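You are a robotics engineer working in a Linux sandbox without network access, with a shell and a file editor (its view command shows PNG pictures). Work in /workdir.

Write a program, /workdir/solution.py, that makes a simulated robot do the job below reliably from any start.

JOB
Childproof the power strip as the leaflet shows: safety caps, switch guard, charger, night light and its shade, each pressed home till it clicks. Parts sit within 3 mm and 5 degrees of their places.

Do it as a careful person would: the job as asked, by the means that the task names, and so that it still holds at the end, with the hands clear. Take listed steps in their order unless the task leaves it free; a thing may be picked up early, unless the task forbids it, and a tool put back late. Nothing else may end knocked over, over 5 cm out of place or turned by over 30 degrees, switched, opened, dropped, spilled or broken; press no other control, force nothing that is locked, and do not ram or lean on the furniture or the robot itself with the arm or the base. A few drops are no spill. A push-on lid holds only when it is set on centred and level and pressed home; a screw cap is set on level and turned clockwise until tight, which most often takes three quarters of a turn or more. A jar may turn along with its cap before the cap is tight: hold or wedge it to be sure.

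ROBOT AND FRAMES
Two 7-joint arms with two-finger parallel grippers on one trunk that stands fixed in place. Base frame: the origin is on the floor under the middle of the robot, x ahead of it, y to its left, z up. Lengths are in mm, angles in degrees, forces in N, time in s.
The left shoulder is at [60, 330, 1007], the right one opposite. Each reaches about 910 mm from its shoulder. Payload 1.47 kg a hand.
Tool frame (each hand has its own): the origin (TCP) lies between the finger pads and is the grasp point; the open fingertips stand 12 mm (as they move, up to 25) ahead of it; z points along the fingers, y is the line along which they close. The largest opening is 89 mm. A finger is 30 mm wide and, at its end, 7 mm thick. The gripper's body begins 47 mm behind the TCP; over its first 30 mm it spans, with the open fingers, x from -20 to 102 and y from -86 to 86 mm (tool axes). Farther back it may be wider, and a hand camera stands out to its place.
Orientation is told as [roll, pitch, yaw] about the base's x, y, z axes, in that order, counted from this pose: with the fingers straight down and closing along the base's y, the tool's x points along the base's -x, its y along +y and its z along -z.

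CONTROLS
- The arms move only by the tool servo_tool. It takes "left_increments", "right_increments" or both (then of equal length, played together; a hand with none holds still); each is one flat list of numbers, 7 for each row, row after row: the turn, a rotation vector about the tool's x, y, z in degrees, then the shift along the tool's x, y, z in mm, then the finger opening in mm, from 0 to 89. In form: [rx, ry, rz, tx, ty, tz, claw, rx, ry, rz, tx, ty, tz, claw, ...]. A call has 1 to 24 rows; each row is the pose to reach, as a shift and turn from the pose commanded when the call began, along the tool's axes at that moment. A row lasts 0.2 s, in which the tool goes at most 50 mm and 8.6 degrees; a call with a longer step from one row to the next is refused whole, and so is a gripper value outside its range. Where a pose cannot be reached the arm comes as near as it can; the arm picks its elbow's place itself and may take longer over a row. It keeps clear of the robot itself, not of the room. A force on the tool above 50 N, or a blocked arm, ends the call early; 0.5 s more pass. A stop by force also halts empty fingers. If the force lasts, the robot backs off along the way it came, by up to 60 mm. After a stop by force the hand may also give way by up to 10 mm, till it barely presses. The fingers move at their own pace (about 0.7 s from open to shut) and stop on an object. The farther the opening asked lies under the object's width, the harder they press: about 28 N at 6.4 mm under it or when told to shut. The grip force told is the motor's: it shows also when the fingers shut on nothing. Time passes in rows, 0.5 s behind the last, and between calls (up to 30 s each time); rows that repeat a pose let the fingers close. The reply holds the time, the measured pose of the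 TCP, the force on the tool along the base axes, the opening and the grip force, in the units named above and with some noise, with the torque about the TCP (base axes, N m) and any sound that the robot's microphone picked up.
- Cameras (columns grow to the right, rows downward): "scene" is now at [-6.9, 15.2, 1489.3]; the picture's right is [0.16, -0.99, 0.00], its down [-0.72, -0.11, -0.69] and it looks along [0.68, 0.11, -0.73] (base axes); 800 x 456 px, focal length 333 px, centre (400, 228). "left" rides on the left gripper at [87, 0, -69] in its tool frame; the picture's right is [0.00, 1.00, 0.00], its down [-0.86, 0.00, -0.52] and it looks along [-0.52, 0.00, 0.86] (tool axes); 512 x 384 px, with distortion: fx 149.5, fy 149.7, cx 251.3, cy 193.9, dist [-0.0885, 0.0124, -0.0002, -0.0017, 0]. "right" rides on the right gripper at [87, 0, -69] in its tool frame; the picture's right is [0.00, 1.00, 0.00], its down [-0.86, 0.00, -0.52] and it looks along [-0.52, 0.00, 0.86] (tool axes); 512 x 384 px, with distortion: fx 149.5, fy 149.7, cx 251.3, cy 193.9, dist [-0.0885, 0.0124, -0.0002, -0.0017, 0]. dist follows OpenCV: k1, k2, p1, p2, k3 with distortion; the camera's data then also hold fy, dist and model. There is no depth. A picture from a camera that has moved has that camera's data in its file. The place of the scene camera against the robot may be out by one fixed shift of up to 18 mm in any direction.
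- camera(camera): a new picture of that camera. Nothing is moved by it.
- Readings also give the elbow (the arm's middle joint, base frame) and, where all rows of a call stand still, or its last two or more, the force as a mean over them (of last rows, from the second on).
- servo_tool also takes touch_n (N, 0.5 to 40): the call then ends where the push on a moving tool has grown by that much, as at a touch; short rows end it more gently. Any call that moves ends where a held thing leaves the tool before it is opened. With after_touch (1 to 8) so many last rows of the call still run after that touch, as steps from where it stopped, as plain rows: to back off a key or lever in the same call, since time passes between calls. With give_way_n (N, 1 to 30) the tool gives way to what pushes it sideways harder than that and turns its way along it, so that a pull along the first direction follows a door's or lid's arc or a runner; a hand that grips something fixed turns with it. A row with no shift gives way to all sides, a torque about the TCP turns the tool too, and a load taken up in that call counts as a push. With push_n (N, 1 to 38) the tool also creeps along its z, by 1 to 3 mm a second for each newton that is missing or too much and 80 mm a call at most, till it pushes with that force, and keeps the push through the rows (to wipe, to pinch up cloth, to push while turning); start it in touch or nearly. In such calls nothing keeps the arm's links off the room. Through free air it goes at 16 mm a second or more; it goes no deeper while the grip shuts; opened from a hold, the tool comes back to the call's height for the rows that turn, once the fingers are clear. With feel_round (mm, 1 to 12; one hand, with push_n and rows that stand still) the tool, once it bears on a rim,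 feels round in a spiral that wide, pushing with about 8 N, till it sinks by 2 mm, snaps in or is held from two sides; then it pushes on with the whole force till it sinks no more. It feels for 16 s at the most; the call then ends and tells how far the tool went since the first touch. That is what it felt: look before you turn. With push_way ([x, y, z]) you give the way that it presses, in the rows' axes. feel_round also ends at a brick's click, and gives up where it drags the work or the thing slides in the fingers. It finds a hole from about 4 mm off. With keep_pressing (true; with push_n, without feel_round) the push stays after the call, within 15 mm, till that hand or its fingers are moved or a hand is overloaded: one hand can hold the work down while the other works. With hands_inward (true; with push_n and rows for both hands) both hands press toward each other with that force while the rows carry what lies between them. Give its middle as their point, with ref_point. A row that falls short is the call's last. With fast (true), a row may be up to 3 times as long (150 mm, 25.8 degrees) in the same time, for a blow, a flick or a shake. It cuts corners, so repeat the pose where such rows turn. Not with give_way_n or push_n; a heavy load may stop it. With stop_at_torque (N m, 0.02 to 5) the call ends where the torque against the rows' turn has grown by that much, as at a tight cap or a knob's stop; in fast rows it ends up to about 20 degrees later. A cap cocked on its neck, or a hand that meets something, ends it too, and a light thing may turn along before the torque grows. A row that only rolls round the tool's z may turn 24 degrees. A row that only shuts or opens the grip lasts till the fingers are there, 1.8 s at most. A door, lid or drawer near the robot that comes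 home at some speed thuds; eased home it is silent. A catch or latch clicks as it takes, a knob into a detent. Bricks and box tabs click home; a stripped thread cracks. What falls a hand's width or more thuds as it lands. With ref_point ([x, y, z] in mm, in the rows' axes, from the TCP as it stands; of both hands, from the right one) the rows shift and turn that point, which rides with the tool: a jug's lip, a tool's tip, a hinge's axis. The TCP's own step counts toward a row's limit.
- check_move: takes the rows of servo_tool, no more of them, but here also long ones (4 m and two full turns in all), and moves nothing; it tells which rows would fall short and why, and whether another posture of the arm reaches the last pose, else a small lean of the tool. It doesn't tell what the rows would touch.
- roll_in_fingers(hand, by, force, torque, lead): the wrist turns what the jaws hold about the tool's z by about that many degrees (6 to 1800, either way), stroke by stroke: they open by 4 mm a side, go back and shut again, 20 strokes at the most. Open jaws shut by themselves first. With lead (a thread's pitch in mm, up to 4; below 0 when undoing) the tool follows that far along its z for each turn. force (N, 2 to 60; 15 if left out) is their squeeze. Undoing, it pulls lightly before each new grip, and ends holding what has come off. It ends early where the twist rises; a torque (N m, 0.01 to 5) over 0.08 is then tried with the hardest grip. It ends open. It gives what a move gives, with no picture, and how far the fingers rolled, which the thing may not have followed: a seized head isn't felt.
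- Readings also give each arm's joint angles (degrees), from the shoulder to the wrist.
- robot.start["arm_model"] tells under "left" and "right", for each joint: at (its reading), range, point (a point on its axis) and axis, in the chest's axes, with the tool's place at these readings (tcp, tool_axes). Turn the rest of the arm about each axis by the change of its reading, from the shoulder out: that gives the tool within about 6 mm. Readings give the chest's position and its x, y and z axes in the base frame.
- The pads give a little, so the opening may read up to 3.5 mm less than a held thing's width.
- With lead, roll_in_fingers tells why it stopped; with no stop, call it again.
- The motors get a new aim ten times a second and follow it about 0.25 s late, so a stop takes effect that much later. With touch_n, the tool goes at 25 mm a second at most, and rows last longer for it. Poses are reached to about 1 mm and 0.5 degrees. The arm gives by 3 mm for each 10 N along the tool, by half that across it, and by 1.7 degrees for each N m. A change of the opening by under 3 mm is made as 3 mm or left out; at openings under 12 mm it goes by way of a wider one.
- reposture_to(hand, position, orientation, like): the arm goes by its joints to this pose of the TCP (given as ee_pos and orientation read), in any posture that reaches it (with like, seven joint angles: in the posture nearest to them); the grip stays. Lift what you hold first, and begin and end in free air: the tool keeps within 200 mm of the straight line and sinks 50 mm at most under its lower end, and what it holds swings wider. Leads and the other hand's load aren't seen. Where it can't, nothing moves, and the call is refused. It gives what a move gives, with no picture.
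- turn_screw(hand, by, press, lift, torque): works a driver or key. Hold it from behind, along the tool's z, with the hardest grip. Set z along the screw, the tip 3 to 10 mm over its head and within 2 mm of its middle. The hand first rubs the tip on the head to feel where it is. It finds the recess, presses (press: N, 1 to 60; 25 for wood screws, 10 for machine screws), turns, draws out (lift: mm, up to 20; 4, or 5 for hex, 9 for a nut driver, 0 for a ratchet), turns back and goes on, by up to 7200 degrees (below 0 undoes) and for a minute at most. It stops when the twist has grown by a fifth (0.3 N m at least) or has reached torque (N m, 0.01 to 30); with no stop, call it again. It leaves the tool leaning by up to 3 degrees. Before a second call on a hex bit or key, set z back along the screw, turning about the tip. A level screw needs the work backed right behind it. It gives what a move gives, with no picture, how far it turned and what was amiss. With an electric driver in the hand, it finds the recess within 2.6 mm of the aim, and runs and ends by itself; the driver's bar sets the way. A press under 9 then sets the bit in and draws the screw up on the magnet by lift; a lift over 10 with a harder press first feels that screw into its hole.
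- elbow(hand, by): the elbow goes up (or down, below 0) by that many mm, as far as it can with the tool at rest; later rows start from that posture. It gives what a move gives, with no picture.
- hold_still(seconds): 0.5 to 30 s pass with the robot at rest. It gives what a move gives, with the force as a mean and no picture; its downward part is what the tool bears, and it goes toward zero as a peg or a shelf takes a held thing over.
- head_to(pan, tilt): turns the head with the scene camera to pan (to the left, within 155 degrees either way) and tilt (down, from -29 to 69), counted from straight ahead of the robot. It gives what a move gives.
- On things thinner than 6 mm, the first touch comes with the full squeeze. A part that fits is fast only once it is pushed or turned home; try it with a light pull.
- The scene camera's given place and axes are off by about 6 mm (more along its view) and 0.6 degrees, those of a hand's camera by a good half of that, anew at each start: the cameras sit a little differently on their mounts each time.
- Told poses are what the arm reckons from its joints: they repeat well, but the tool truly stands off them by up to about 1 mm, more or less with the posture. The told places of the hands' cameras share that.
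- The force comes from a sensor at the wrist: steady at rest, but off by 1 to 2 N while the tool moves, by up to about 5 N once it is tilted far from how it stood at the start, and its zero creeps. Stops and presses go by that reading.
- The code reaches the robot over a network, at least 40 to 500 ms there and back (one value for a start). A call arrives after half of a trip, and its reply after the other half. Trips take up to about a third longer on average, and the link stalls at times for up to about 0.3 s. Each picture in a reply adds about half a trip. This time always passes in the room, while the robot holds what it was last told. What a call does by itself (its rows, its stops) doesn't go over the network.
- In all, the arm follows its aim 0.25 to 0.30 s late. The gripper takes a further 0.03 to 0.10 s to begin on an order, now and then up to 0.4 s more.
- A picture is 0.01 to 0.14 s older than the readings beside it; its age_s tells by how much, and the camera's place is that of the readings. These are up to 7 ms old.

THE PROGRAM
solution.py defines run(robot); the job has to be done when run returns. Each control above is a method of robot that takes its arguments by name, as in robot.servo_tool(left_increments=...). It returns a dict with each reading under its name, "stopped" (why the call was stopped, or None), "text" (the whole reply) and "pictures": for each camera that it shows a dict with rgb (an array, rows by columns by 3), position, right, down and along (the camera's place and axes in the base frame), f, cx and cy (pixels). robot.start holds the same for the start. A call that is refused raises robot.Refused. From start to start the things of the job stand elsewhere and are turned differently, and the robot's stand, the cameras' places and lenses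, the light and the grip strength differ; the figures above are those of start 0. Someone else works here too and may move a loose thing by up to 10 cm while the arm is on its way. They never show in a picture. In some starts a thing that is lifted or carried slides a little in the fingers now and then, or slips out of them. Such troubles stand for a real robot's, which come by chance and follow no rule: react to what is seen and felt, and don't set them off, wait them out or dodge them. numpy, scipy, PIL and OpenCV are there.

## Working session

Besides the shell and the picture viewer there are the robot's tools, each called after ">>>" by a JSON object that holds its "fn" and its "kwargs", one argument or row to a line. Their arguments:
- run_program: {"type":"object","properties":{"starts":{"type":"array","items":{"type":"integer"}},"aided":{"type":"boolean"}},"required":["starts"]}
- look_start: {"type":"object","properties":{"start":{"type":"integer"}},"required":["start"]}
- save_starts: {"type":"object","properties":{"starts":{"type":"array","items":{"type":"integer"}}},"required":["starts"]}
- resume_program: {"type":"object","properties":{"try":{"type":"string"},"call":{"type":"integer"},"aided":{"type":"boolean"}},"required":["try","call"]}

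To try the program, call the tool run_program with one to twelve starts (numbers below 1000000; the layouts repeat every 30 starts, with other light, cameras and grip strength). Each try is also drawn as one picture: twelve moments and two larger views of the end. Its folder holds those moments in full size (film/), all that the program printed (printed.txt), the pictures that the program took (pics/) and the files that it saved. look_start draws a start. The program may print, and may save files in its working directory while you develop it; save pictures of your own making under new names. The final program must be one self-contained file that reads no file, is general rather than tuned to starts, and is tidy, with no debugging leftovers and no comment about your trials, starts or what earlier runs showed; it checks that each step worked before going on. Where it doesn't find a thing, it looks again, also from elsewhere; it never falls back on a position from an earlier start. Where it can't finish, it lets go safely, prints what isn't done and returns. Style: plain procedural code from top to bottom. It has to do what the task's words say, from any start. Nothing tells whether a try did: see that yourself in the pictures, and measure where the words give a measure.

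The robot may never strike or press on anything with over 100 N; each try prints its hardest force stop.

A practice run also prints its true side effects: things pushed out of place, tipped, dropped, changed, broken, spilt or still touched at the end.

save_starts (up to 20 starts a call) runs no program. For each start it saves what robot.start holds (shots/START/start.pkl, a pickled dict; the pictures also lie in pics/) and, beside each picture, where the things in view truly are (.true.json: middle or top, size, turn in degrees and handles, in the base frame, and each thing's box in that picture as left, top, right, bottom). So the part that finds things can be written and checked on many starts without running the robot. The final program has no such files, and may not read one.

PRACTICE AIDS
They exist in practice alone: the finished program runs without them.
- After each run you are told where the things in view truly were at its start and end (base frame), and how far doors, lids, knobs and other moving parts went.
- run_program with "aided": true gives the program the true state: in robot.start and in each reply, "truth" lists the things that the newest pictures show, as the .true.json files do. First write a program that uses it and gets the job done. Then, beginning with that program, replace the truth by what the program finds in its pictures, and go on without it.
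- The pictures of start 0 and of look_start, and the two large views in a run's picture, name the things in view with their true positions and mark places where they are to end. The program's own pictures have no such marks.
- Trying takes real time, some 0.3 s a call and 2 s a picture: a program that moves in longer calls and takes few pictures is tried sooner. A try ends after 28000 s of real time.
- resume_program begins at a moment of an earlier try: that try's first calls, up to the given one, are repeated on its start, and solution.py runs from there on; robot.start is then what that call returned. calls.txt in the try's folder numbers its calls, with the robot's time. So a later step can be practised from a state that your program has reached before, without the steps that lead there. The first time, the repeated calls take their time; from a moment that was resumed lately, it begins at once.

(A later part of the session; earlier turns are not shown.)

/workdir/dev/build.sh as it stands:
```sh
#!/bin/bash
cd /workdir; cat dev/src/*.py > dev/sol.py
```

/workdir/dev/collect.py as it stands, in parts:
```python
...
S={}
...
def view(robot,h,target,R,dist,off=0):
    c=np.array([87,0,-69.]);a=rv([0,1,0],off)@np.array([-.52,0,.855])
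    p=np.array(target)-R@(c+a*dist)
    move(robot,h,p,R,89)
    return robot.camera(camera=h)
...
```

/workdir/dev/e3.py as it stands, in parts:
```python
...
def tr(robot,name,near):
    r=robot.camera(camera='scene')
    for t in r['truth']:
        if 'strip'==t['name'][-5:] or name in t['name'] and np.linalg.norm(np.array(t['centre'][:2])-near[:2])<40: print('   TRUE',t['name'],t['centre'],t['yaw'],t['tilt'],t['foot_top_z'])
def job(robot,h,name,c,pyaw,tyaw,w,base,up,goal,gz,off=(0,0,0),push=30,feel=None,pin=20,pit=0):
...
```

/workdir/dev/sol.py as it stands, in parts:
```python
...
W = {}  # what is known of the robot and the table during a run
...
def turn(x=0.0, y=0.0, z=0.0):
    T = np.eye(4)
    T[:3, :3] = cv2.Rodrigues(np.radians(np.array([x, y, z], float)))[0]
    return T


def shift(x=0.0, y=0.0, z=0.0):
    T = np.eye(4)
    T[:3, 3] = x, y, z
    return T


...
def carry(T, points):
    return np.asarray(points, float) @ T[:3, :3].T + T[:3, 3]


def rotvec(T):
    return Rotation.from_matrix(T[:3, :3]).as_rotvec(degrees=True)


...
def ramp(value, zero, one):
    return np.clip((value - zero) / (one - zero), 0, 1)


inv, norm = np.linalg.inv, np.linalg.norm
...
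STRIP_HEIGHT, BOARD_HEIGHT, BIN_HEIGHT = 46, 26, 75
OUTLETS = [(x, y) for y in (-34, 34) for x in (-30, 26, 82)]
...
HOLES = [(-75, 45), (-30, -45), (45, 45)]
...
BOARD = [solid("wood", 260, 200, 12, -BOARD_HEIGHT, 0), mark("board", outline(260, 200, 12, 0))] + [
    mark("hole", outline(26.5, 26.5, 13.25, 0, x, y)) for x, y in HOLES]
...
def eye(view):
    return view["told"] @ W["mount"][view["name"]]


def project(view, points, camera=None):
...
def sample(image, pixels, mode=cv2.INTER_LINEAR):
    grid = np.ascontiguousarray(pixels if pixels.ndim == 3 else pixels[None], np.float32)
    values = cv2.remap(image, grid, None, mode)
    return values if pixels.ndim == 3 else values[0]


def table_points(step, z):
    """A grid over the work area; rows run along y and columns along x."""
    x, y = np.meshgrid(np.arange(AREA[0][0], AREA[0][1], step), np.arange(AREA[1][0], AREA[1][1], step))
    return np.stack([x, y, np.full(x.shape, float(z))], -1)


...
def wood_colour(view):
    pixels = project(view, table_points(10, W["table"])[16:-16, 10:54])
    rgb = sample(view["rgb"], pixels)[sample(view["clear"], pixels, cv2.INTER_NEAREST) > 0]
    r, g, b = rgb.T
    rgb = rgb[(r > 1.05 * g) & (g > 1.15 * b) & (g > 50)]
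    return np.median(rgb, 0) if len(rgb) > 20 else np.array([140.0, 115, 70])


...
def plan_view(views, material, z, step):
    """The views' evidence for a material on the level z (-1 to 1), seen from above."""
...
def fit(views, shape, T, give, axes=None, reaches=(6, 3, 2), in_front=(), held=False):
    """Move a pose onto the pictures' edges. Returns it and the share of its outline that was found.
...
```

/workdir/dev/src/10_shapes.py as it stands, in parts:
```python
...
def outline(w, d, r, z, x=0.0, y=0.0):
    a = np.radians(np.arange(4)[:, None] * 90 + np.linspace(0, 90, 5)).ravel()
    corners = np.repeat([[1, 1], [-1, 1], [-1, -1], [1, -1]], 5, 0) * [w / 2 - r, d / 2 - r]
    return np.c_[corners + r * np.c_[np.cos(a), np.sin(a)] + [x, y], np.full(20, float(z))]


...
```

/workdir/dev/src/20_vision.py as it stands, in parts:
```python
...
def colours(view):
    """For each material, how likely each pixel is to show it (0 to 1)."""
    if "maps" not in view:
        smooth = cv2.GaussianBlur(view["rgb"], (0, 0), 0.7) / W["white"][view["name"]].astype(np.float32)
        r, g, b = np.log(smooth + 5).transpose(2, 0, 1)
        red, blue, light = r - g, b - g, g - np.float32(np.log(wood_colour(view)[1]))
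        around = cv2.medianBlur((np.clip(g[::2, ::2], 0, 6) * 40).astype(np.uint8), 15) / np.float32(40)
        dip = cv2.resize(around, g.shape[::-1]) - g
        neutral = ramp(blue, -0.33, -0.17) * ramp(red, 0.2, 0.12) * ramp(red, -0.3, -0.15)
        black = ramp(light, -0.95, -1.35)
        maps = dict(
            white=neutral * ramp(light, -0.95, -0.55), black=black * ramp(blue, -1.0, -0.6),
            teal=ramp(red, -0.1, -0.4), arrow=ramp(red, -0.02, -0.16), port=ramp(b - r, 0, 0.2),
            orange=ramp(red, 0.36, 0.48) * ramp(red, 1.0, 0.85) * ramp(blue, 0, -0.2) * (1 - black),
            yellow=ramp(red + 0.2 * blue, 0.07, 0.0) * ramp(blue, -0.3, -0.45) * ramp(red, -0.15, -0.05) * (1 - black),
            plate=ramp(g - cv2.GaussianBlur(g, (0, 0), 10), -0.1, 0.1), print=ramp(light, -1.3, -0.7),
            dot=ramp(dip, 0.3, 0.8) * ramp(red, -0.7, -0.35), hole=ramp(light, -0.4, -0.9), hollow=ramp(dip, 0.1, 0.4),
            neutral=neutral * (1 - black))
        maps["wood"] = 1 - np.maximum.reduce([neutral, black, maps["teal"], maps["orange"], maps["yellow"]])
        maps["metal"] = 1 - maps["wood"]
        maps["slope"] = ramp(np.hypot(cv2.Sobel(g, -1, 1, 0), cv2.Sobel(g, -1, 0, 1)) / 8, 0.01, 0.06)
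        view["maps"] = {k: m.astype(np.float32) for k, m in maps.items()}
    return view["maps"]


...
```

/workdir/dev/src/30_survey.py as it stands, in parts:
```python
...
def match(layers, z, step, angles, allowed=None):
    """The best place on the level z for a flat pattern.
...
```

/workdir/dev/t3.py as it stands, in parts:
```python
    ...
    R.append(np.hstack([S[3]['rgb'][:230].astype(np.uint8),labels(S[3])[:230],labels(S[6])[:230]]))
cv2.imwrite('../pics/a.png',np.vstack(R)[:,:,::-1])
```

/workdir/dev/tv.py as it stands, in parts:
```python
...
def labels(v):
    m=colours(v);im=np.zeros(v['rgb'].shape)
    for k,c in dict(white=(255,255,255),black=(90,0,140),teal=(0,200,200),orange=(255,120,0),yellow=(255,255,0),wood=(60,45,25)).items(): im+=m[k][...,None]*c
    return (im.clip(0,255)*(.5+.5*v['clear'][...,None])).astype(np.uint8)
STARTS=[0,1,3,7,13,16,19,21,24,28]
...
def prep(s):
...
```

View /workdir/pics/a.png

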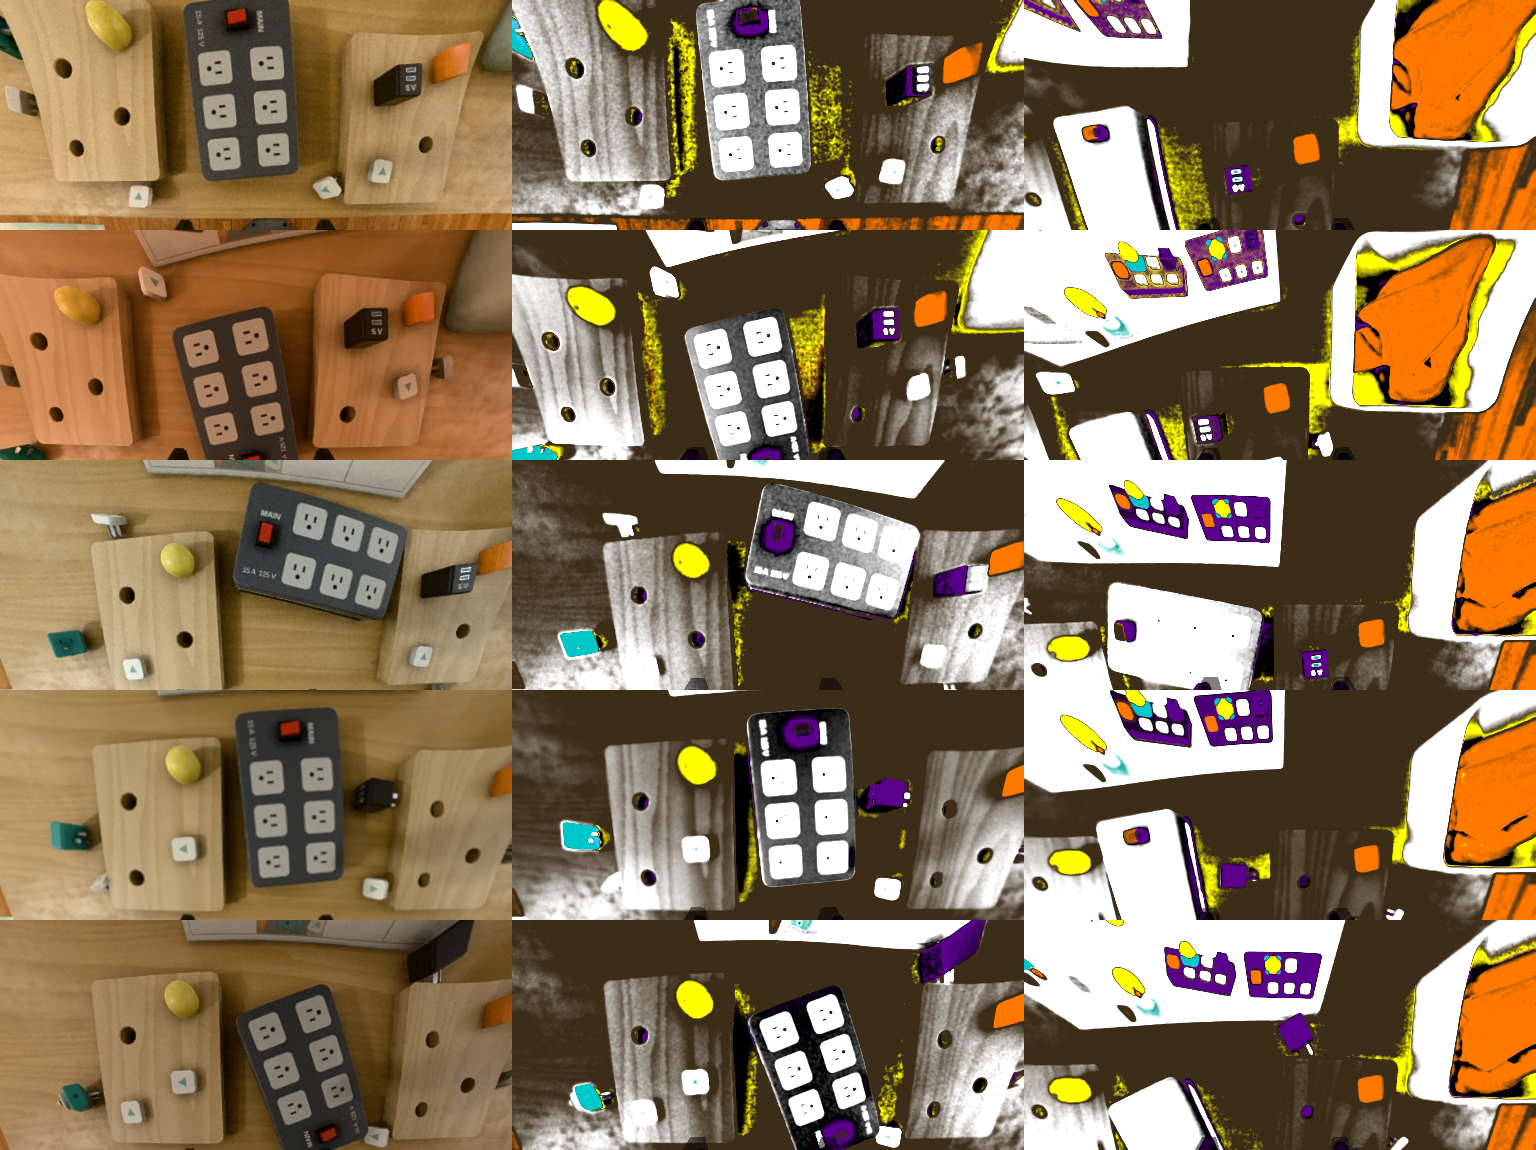

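```bash
cd /workdir/dev; cat > t4.py <<'E'
from tv import *
import collections
A=collections.defaultdict(list)
def feat(v):
    smooth=cv2.GaussianBlur(v['rgb'],(0,0),.7)/W['white'][v['name']].astype(np.float32)
    r,g,b=np.log(smooth+5).transpose(2,0,1)
    return np.dstack([r-g,b-g,g-np.float32(np.log(wood_colour(v)[1]))]).astype(np.float32)
rng=np.random.default_rng(0)
for s in STARTS:
    V,T=prep(s)
    for v in V:
        if v['name']=='scene': continue
        f=feat(v)
        def add(k,P):
            px=project(v,np.array(P,float));ok=(sample(v['clear'],px,0)>0)&(norm(np.array(P)-eye(v)[:3,3],axis=1)<330)
            if ok.any(): A[k].append(sample(f,px)[ok])
        for t in T:
            n=t['name'].split()[-1];c=t['centre']
            if 'foot_top_z' not in t: continue
            P=shift(c[0],c[1],t['foot_top_z'][1])@turn(z=t['yaw'])
            if n=='board':
                add('board',carry(P,[(x,y,0) for x,y in((-80,-110),(80,-110),(0,-100),(0,0),(0,-20),(-85,60),(-85,120),(0,120))]))
                add('table',carry(P,[(x,y,-26) for x,y in((-125,-60),(125,60),(0,-160),(0,160))]))
            if t['tilt']==0:
                if n=='cap': add('cap',carry(P,[(-11,10,0),(11,10,0),(0,-12,0),(12,-5,0),(-12,-5,0)]));add('arrow',carry(P,[(0,0,0)]))
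                if n=='guard': add(n,carry(P,[(0,0,0),(8,8,0),(-8,-8,0),(0,0,-9)]))
                if n=='charger': add(n,carry(P,[(12,0,0),(-12,0,0),(0,0,-25)]))
                if n=='light': add(n,carry(P,[(18,18,-15),(-18,18,-15),(18,-18,-15),(-18,-18,-15)]))
                if n=='shade': add(n,carry(P,[(0,0,-20),(8,0,-20),(0,8,-20),(-8,0,-20),(0,-8,-20)]))
            if n=='bin': add('bin',carry(P,[(100,0,-20),(0,-108,-20)]))
        add('strip',carry(W['strip'],[(-2,0,0),(54,0,0),(-60,0,0),(-60,50,0),(110,0,0)]))
        add('plate',carry(W['strip'],[(x+14,y,0) for x,y in OUTLETS]))
        add('rocker',carry(W['strip'],[(-85,0,8)]))
for k,a in A.items():
    a=np.vstack(a);print(k.ljust(8),len(a),*[n+str(np.percentile(a[:,i],[2,10,50,90,98]).round(2)) for i,n in enumerate(('red','blue','light'))],'r-b',np.percentile(a[:,0]-a[:,1],[2,10,50,90,98]).round(2))
pickle.dump({k:np.vstack(a) for k,a in A.items()},open('/tmp/A.pkl','wb'))
im=np.zeros((700,900,3),np.uint8)
cols=dict(board=(150,150,255),table=(120,80,40),cap=(255,255,255),guard=(255,120,0),charger=(160,0,255),light=(0,200,200),shade=(255,255,0),strip=(100,100,100),arrow=(0,255,0),rocker=(255,0,0))
for k,c in cols.items():
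    for r,b,_ in np.vstack(A[k]): cv2.circle(im,(int(450+r*450),int(150-b*450)),1,c,-1)
for x in np.arange(-1,1,.2): cv2.line(im,(int(450+x*450),0),(int(450+x*450),700),(40,40,40));cv2.putText(im,'%.1f'%x,(int(450+x*450),12),0,.4,(255,255,255));cv2.line(im,(0,int(150-x*450)),(900,int(150-x*450)),(40,40,40));cv2.putText(im,'%.1f'%x,(0,int(150-x*450)),0,.4,(255,255,255))
cv2.imwrite('../pics/a.png',im[:,:,::-1])
E
python3 t4.py
```

```text
cap      874 red[0.01 0.01 0.02 0.03 0.04] blue[-0.04 -0.03 -0.    0.01  0.02] light[0.22 0.31 0.44 0.55 0.62] r-b [-0.01  0.    0.02  0.05  0.07]
arrow    178 red[-0.33 -0.31 -0.25 -0.14 -0.1 ] blue[-0.05 -0.03  0.    0.01  0.02] light[-0.11 -0.01  0.14  0.25  0.32] r-b [-0.33 -0.32 -0.24 -0.13 -0.09]
shade    589 red[0.08 0.1  0.11 0.13 0.14] blue[-1.12 -0.99 -0.79 -0.58 -0.47] light[-0.02  0.08  0.24  0.48  0.56] r-b [0.55 0.68 0.91 1.11 1.25]
board    1591 red[0.11 0.13 0.16 0.18 0.19] blue[-0.43 -0.36 -0.28 -0.21 -0.16] light[-0.12  0.02  0.17  0.3   0.37] r-b [0.27 0.34 0.43 0.54 0.62]
table    683 red[-0.03  0.06  0.25  0.33  0.38] blue[-1.7  -1.42 -0.61 -0.11  0.04] light[-1.37 -0.97 -0.19  0.09  0.27] r-b [-0.07  0.2   0.86  1.76  2.04]
strip    641 red[-0.06 -0.04 -0.02  0.02  0.04] blue[-0.07 -0.03  0.04  0.06  0.07] light[-1.08 -0.95 -0.74 -0.26  0.2 ] r-b [-0.11 -0.1  -0.06  0.04  0.1 ]
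plate    779 red[-0.01 -0.01 -0.    0.01  0.01] blue[-0.03 -0.01 -0.    0.01  0.02] light[-0.06  0.08  0.22  0.38  0.47] r-b [-0.03 -0.01 -0.    0.01  0.04]
rocker   116 red[0.56 0.9  1.32 1.4  1.42] blue[-1.2  -1.   -0.77 -0.15 -0.01] light[-1.35 -1.27 -1.06 -0.58 -0.19] r-b [0.57 1.05 2.12 2.41 2.57]
guard    374 red[0.4  0.51 0.58 0.6  0.6 ] blue[-2.3  -2.14 -1.74 -0.67 -0.33] light[-0.25 -0.16 -0.07  0.03  0.17] r-b [0.73 1.18 2.33 2.73 2.9 ]
bin      63 red[-0.05 -0.04 -0.03  0.14  0.2 ] blue[-1.02 -0.6  -0.14 -0.07 -0.06] light[-1.12 -0.31  0.05  0.15  0.31] r-b [0.03 0.04 0.11 0.8  1.16]
charger  217 red[-0.02  0.02  0.14  0.3   0.37] blue[-1.05 -0.87 -0.29 -0.    0.04] light[-1.95 -1.87 -1.46 -0.48  0.07] r-b [-0.07  0.03  0.41  1.18  1.37]
light    34 red[-1.05 -0.86 -0.45  0.02  0.08] blue[-0.18 -0.16 -0.06 -0.01  0.01] light[-0.24 -0.16  0.04  0.27  0.37] r-b [-1.02 -0.84 -0.4   0.12  0.24]
```

View /workdir/pics/a.png

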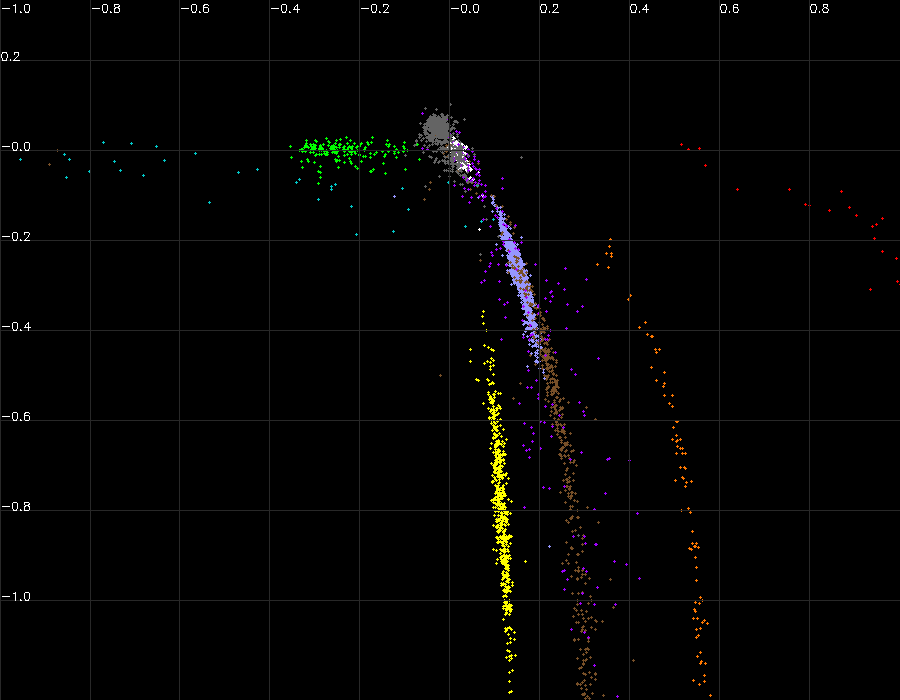

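```bash
cd /workdir/dev; python3 - <<'E'
s=open('src/20_vision.py').read()
a=s.index('        neutral = ramp');b=s.index('        view["maps"] =')
s=s[:a]+'''        warm = red - np.interp(blue, [-1.2, -0.8, -0.5, -0.3, -0.1], [0.3, 0.27, 0.22, 0.165, 0.09])
        neutral = ramp((r - b) / np.interp(light, [-0.6, 0.1], [0.5, 0.19]), 1.35, 0.65) * ramp(red, -0.3, -0.15)
        black = ramp(light, -0.85, -1.25)
        maps = dict(
            white=neutral * ramp(light, -0.9, -0.5), neutral=neutral, black=black * ramp(r - b, 1.8, 1.3),
            teal=ramp(red, -0.1, -0.4), arrow=ramp(red, -0.02, -0.14), port=ramp(b - r, 0, 0.2),
            orange=ramp(warm, 0.08, 0.18) * ramp(red, 0.9, 0.75) * ramp(blue, -0.1, -0.25) * (1 - black),
            yellow=ramp(warm, -0.04, -0.09) * ramp(blue, -0.2, -0.35) * ramp(red, -0.02, 0.04) * ramp(light, -0.8, -0.4),
            plate=ramp(g - cv2.GaussianBlur(g, (0, 0), 10), -0.1, 0.1), print=ramp(-dip, 0, 0.5),
            dot=ramp(dip, 0.3, 0.8) * ramp(red, -0.7, -0.35), hole=ramp(light, -0.4, -0.9), hollow=ramp(dip, 0.1, 0.4))
        maps["metal"] = np.maximum.reduce([neutral, maps["black"], maps["teal"], maps["orange"], maps["yellow"]])
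        maps["wood"] = 1 - maps["metal"]
'''+s[b:]
open('src/20_vision.py','w').write(s)
E
bash build.sh; cat > t5.py <<'E'
from tv import *
R=[]
for s in(1,13,24,28,3,0):
    V,T=prep(s)
    for v in V:
        if v['tag'][0]=='part':
            t=v['tag'][1]
            if t['tilt']==0 and np.random.rand()<.6: continue
            x,y=project(v,np.array(t['centre'],float)).astype(int);x=np.clip(x,40,470);y=np.clip(y,40,340)
            c=lambda im:cv2.resize(im[y-40:y+40,x-40:x+40],None,fx=1.6,fy=1.6,interpolation=cv2.INTER_CUBIC)
            R.append(np.hstack([c(v['rgb'].astype(np.uint8)),c(labels(v))]))
R=R[:54]
while len(R)%6:R.append(R[0]*0)
cv2.imwrite('../pics/a.png',np.vstack([np.hstack(R[i:i+6]) for i in range(0,len(R),6)])[:,:,::-1])
E
python3 t5.py
```

```text
(no output)
```

View /workdir/pics/a.png

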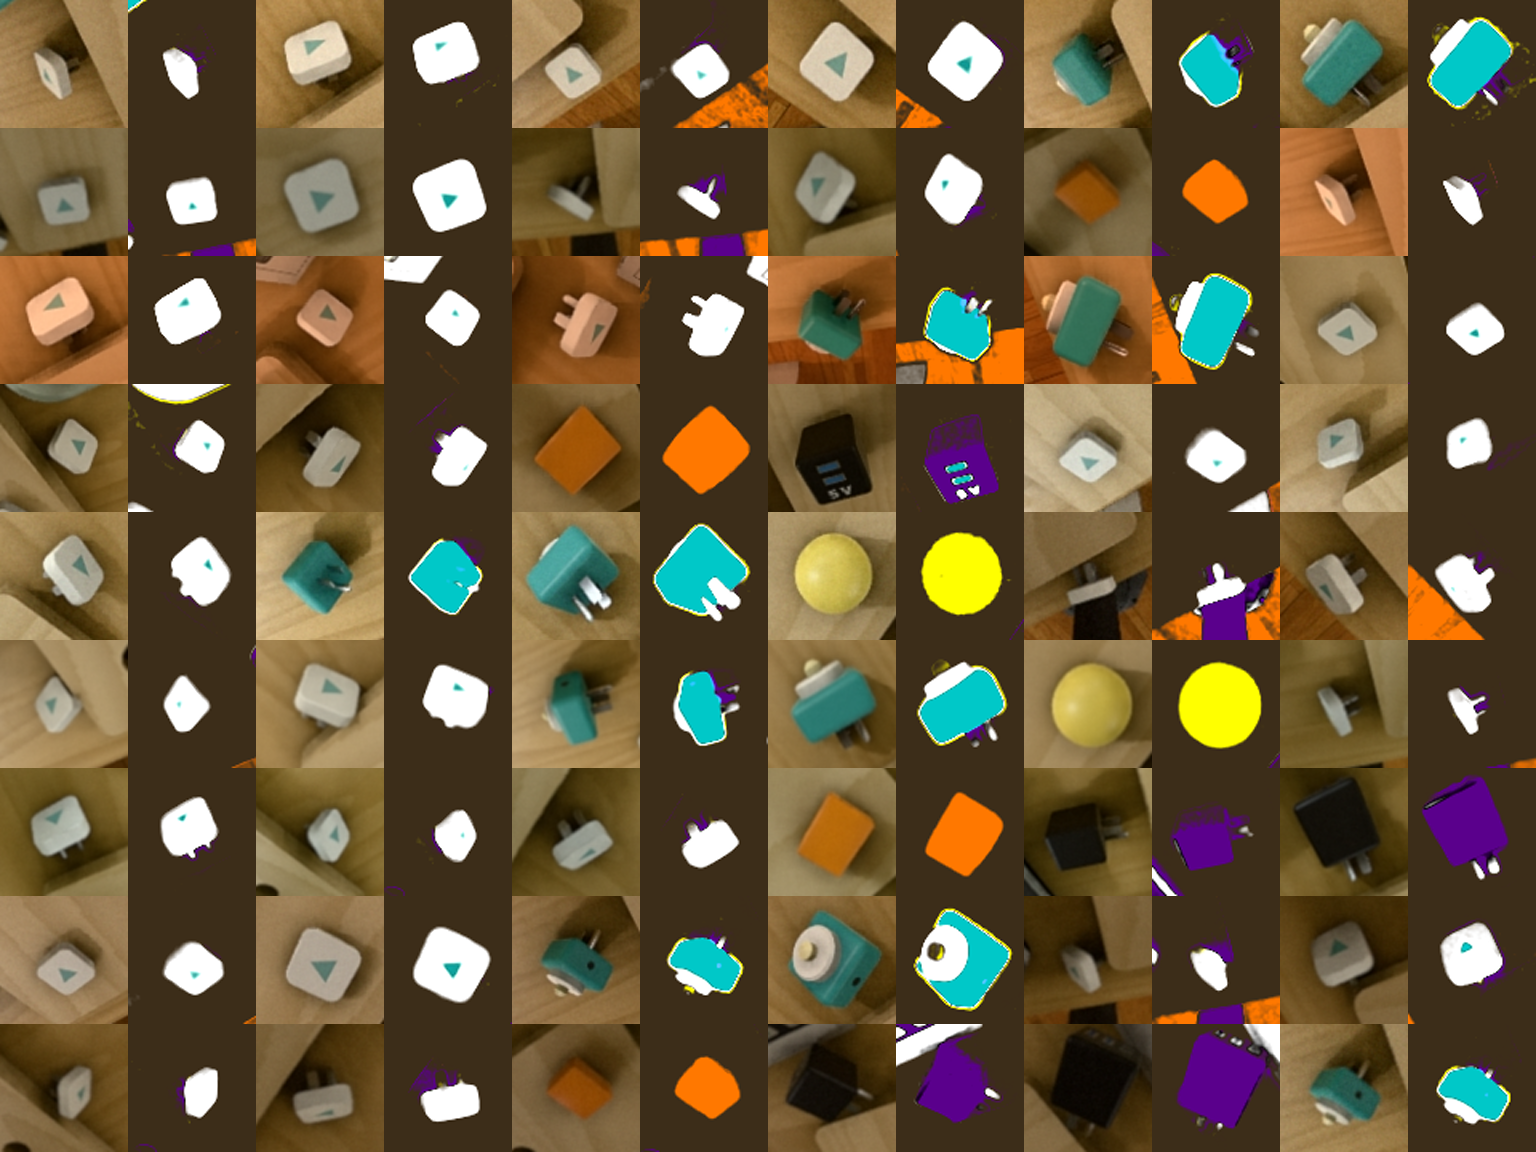

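```bash
cd /workdir/dev; cat > t6.py <<'E'
from tv import *
R=[]
for s in(1,0,24,28):
    V,T=prep(s);S=[v for v in V if v['tag'] in('scene','survey')]
    P=[plan_view(S,'slope',766,3),plan_view(S,'hole',766,3),plan_view(S,'neutral',745,3)]
    R.append(np.hstack([((p.T[::-1,::-1]+1)*127).clip(0,255).astype(np.uint8) for p in P]))
cv2.imwrite('../pics/a.png',np.vstack(R))
E
python3 t6.py
```

```text
Traceback (most recent call last):
  File "/workdir/dev/t6.py", line 5, in <module>
    P=[plan_view(S,'slope',766,3),plan_view(S,'hole',766,3),plan_view(S,'neutral',745,3)]
       ~~~~~~~~~^^^^^^^^^^^^^^^^^
  File "/workdir/dev/sol.py", line 250, in plan_view
    total = total + seen * (2 * sample(colours(view)[material], pixels) - 1)
                                       ~~~~~~~~~~~~~^^^^^^^^^^
KeyError: 'slope'
```

View /workdir/pics/a.png

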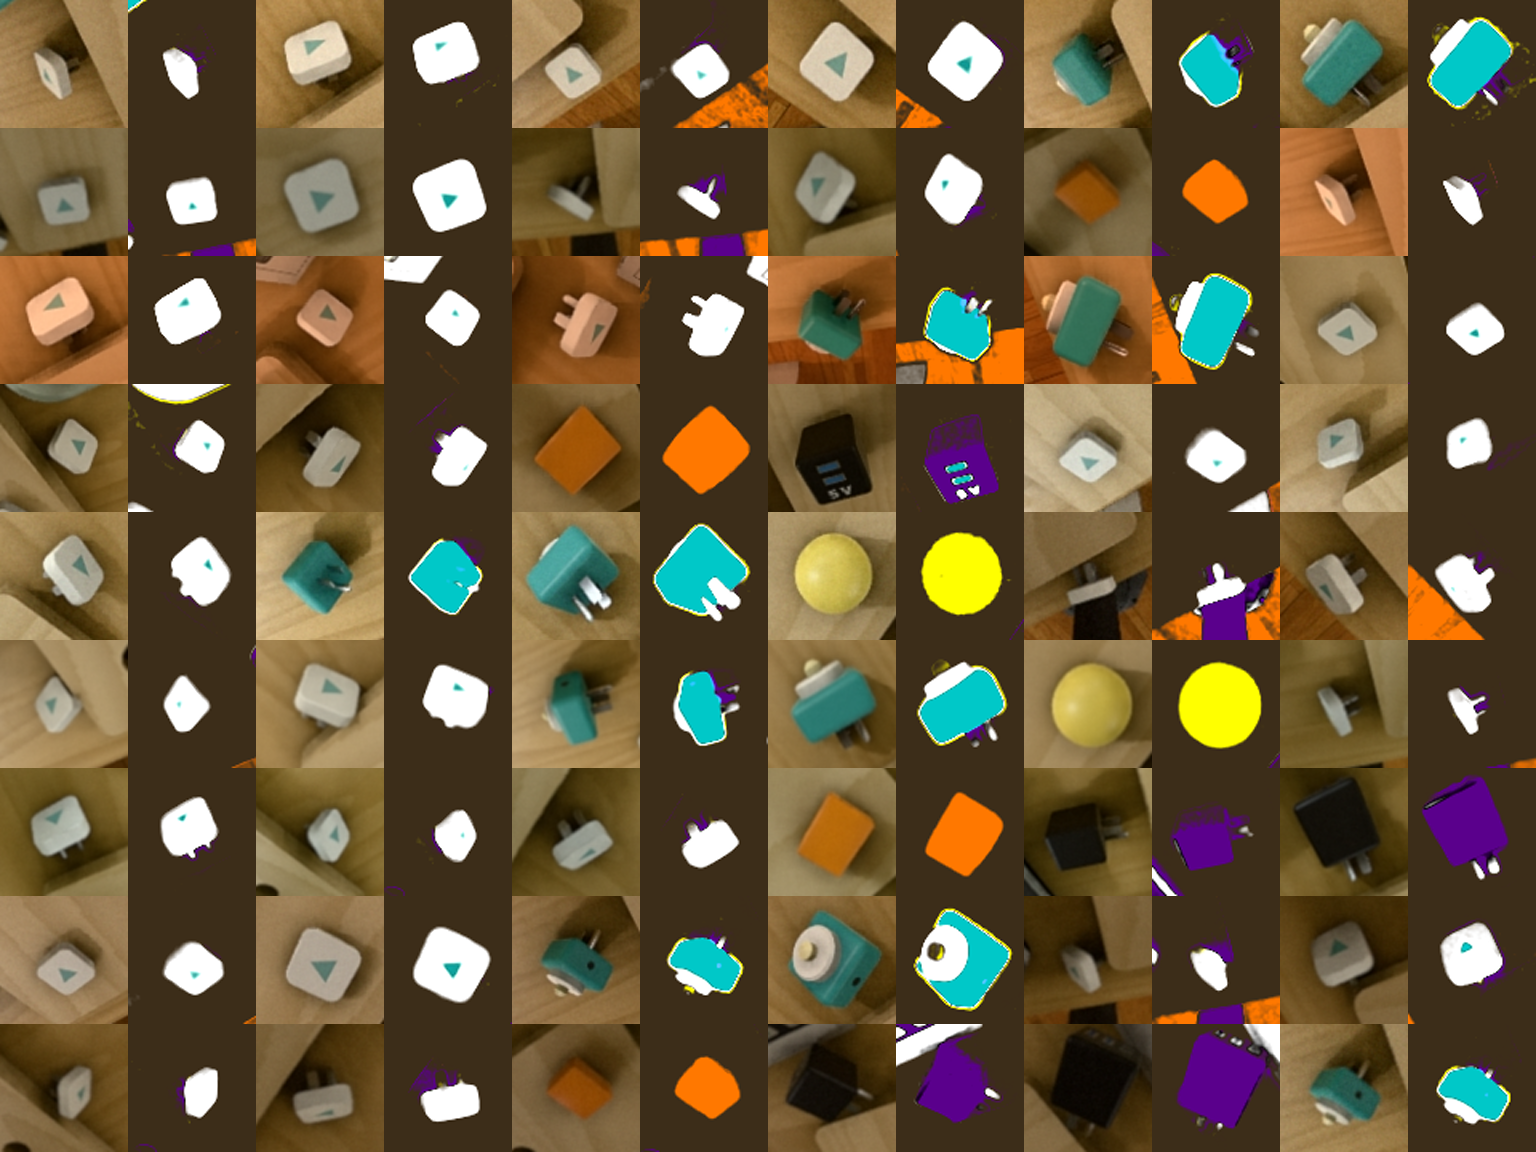

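```bash
cd /workdir/dev; python3 - <<'E'
s=open('src/20_vision.py').read()
s=s.replace('''        maps["wood"] = 1 - maps["metal"]
''','''        maps["wood"] = 1 - maps["metal"]
        maps["pale"] = ramp(r - b - light, 1.0, 0.2) * maps["wood"]
        maps["spot"] = np.maximum(maps["metal"], maps["hole"])
''')
open('src/20_vision.py','w').write(s)
E
bash build.sh; sed -i "s/'slope'/'pale'/; s/'hole'/'spot'/" t6.py; python3 t6.py
```

```text
(no output)
```

View /workdir/pics/a.png

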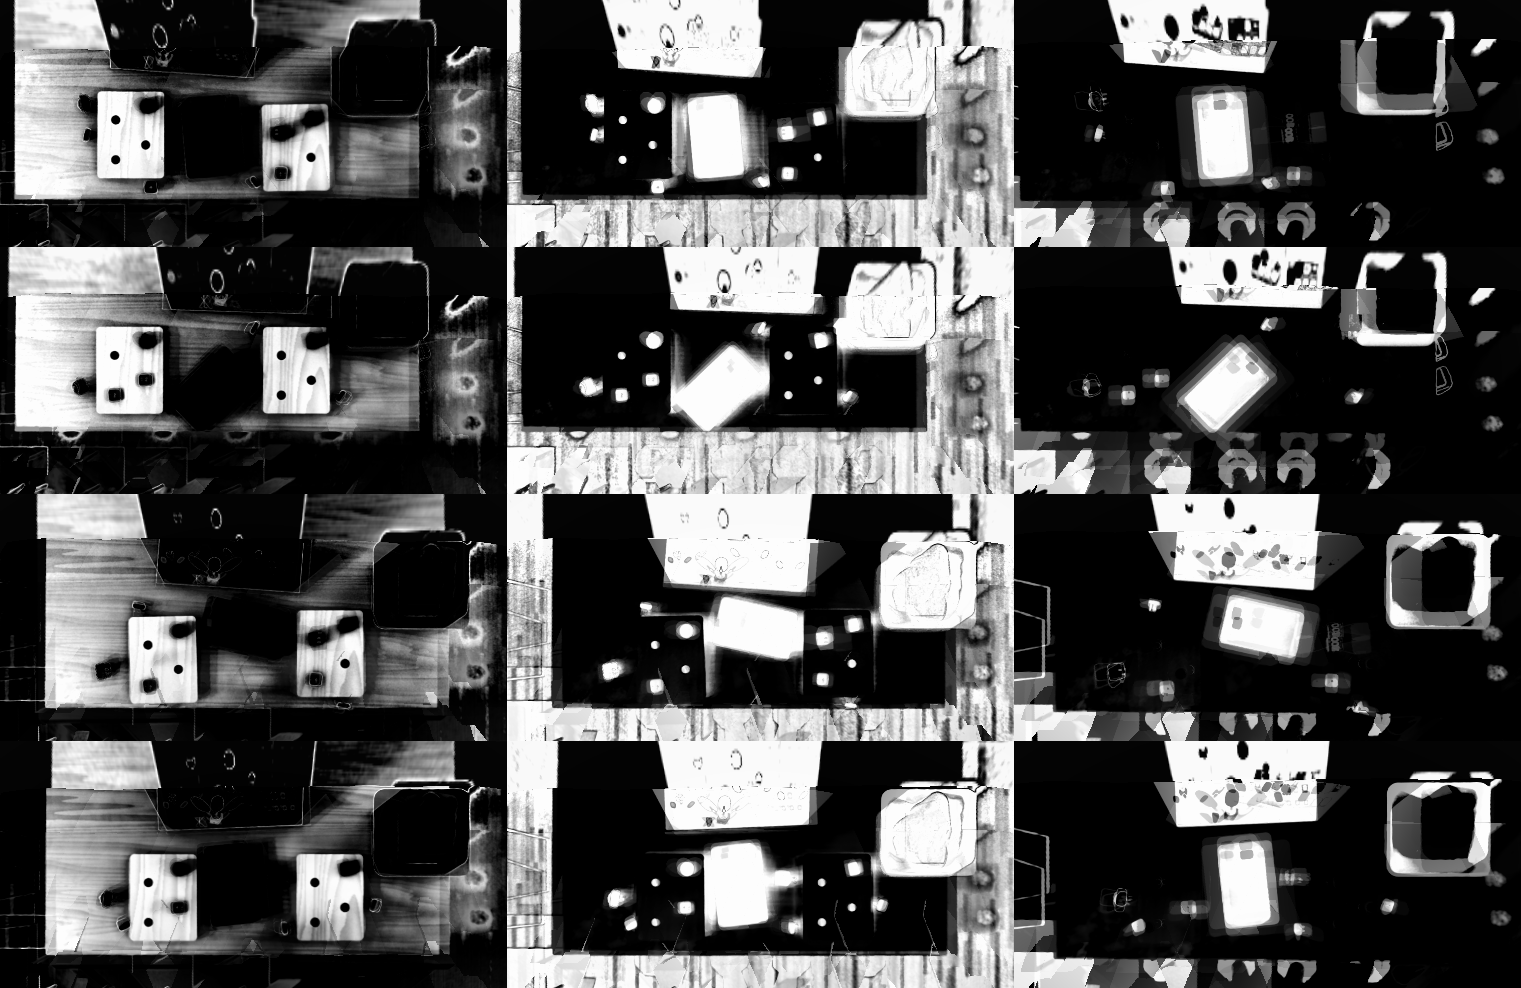

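```bash
cd /workdir/dev; cat >> src/30_survey.py <<'E'


def find_boards(views):
    z, boards = W["table"] + BOARD_HEIGHT, []
    rim = [(outline(292, 232, 28, 0), -1), (outline(260, 200, 12, 0), 1), (outline(228, 168, 0, 0), 0)]
    holes = [(outline(240, 180, 0, 0), -0.03)] + [(outline(22, 22, 11, 0, x, y), 1) for x, y in HOLES]
    layers = [(plan_view(views, "pale", z, 4), rim), (plan_view(views, "spot", z, 4), holes)]
    places = table_points(4, z)
    for _ in range(2):
        allowed = np.all([norm(places - T[:3, 3], axis=2) > 165 for T in boards + [W["strip"]]], 0)
        score, T = match(layers, z, 4, range(0, 360, 3), allowed)
        near = sorted(views, key=lambda view: norm(eye(view)[:3, 3] - T[:3, 3]))[:5]
        if score > 0.3:
            boards.append(fit(near, BOARD, T, (8, 8, 0, 0, 0, 3), reaches=(4, 2, 2))[0])
    return boards


def find_bin(views):
    z = W["table"] + BIN_HEIGHT
    inside = [(outline(260, 280, 50, 0), -1), (outline(210, 230, 30, 0), 0.5)]
    rim = [(outline(210, 230, 30, 0), 1), (outline(180, 200, 15, 0), 0), (outline(110, 130, 0, 0), -0.7)]
    return match([(plan_view(views, "metal", z, 5), inside), (plan_view(views, "neutral", z, 5), rim)],
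                 z, 5, range(0, 180, 5))


def find_leaflet(views):
    foot = [(outline(50, 480, 0, 0), -1), (outline(25, 420, 0, 0, x=12.5), 1)]
    return match([(plan_view(views, "neutral", W["table"] + 2, 5), foot)], W["table"], 5, range(-60, 61, 2))
E
bash build.sh; cat > t7.py <<'E'
from tv import *
def d(T,t,off=90,per=360): return (T[:2,3]-t['centre'][:2]).round(1),round((rotvec(T)[2]-t['yaw']-off+per/2)%per-per/2,1)
for s in STARTS:
    V,T=prep(s);S=[v for v in V if v['tag'] in('scene','survey')];t0=time.time()
    B=find_boards(S);t1=time.time();sb,b=find_bin(S);sl,l=find_leaflet(S)
    o=[d(x,min([t for t in T if 'board' in t['name']],key=lambda t:norm(x[:3,3]-t['centre']))) for x in B]
    print(s,o,'bin',round(sb,2),*d(b,[t for t in T if 'bin' in t['name']][0],90,180),'leaf',round(sl,2),*d(l,[t for t in T if 'leaf' in t['name']][0]),round(rotvec(l)[2]),round(t1-t0,1),round(time.time()-t1,1))
E
python3 t7.py | sed 's/array//g; s/np.float64//g'
```

```text
0 [(([-0.4,  0.1]), (0.0)), (([-0.3,  0.6]), (0.0))] bin 0.47 [-25.  11.] 5.0 leaf 0.88 [-94.   2.] 0.0 -2 1.8 0.5
1 [(([1.6, 1.1]), (0.0)), (([0.7, 2. ]), (-0.2))] bin 0.54 [-5.  5.] 0.0 leaf 0.9 [-90.   9.] 1.0 -4 1.8 0.4
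3 [(([-0.1, -0.6]), (-0.2)), (([-0.2, -0.7]), (0.0))] bin 0.6 [-5.  5.] 0.0 leaf 0.8 [-94.   4.] 0.0 0 1.8 0.4
7 [(([0.1, 0.1]), (0.2)), (([-0.4, -0.4]), (0.0))] bin 0.54 [0. 5.] -90.0 leaf 0.82 [-91.  -1.] 1.0 4 1.8 0.4
13 [(([-0.2, -0.5]), (0.4)), (([0., 0.]), (0.0))] bin 0.5 [-5.  5.] 0.0 leaf 0.8 [-90. -16.] 1.0 12 1.8 0.4
16 [(([ 0.2, -0.5]), (-0.1)), (([ 0.2, -0.7]), (-0.1))] bin 0.52 [ 5. -5.] -90.0 leaf 0.89 [-90.  16.] 0.0 -12 1.8 0.4
19 [(([ 0.2, -0.3]), (0.0)), (([ 0.4, -0.3]), (-0.1))] bin 0.58 [-5.  5.] 0.0 leaf 0.86 [-90.  -9.] 1.0 6 1.8 0.4
21 [(([1.7, 0.2]), (0.0)), (([1.2, 0.3]), (0.1))] bin 0.53 [ 5. 25.] 80.0 leaf 0.77 [-91.   1.] 1.0 0 1.8 0.4
24 [(([0.6, 0.4]), (0.1)), (([0.3, 0.3]), (0.1))] bin 0.6 [-5.  5.] -90.0 leaf 0.86 [-92.   7.] 0.0 -4 1.8 0.4
28 [(([ 0.1, -0.4]), (0.1)), (([ 0.1, -1.5]), (0.0))] bin 0.63 [-5.  5.] 0.0 leaf 0.87 [-91.   0.] 0.0 2 1.8 0.4
```

```bash
cd /workdir/dev; cat > t8.py <<'E'
from tv import *
R=[]
for s in(0,21,24,28):
    V,T=prep(s);S=[v for v in V if v['tag'] in('scene','survey')]
    b=[t for t in T if 'bin' in t['name']][0];l=[t for t in T if 'leaf' in t['name']][0];print(b,l)
    row=[]
    for v in (S[0],S[6],S[7]):
        im=v['rgb'].astype(np.uint8).copy()
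        P=shift(*b['centre'][:2],815)@turn(z=b['yaw'])
        for z in(0,-75): cv2.polylines(im,[project(v,carry(P,outline(*b['size'][:2],30,z))).astype(np.int32)],True,(0,255,255))
        P=shift(*l['centre'][:2],740)@turn(z=l['yaw']+90)
        for x,z in((-92,0),(0,265),(50,265),(96,265)): cv2.polylines(im,[project(v,carry(P,[(x,y,z) for y in range(-210,211,30)])).astype(np.int32)],False,(255,0,255))
        row.append(cv2.resize(im[50:240,330:640],None,fx=1.5,fy=1.5)[:280] if v['name']=='scene' else im[:280])
    R.append(np.hstack(row))
cv2.imwrite('../pics/a.png',np.vstack(R)[:,:,::-1])
E
python3 t8.py | cut -c1-330
```

```text
{'name': 'small laundry bin', 'centre': [905.0, -386.0, 777.0], 'size': [230.0, 210.0, 75.0], 'yaw': -90.0, 'tilt': 0, 'foot_top_z': [740.0, 815.0]} {'name': 'power strip leaflet', 'centre': [1019.0, 43.0, 873.0], 'size': [420.0, 193.0, 265.0], 'yaw': -92.0, 'tilt': 0, 'foot_top_z': [740.0, 1005.0]}
{'name': 'small laundry bin', 'centre': [805.0, -635.0, 777.0], 'size': [230.0, 210.0, 75.0], 'yaw': -90.0, 'tilt': 0, 'foot_top_z': [740.0, 815.0]} {'name': 'power strip leaflet', 'centre': [926.0, -206.0, 873.0], 'size': [420.0, 193.0, 265.0], 'yaw': -91.0, 'tilt': 0, 'foot_top_z': [740.0, 1005.0]}
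{'name': 'small laundry bin', 'centre': [805.0, -485.0, 777.0], 'size': [230.0, 210.0, 75.0], 'yaw': -90.0, 'tilt': 0, 'foot_top_z': [740.0, 815.0]} {'name': 'power strip leaflet', 'centre': [922.0, 63.0, 873.0], 'size': [420.0, 193.0, 265.0], 'yaw': -94.0, 'tilt': 0, 'foot_top_z': [740.0, 1005.0]}
{'name': 'small laundry bin', 'centre': [805.0, -485.0, 777.0], 'size': [230.0, 210.0, 75.0], 'yaw': -90.0, 'tilt': 0, 'foot_top_z': [740.0, 815.0]} {'name': 'power strip leaflet', 'centre': [946.0, 65.0, 873.0], 'size': [420.0, 193.0, 265.0], 'yaw': -88.0, 'tilt': 0, 'foot_top_z': [740.0, 1005.0]}
```

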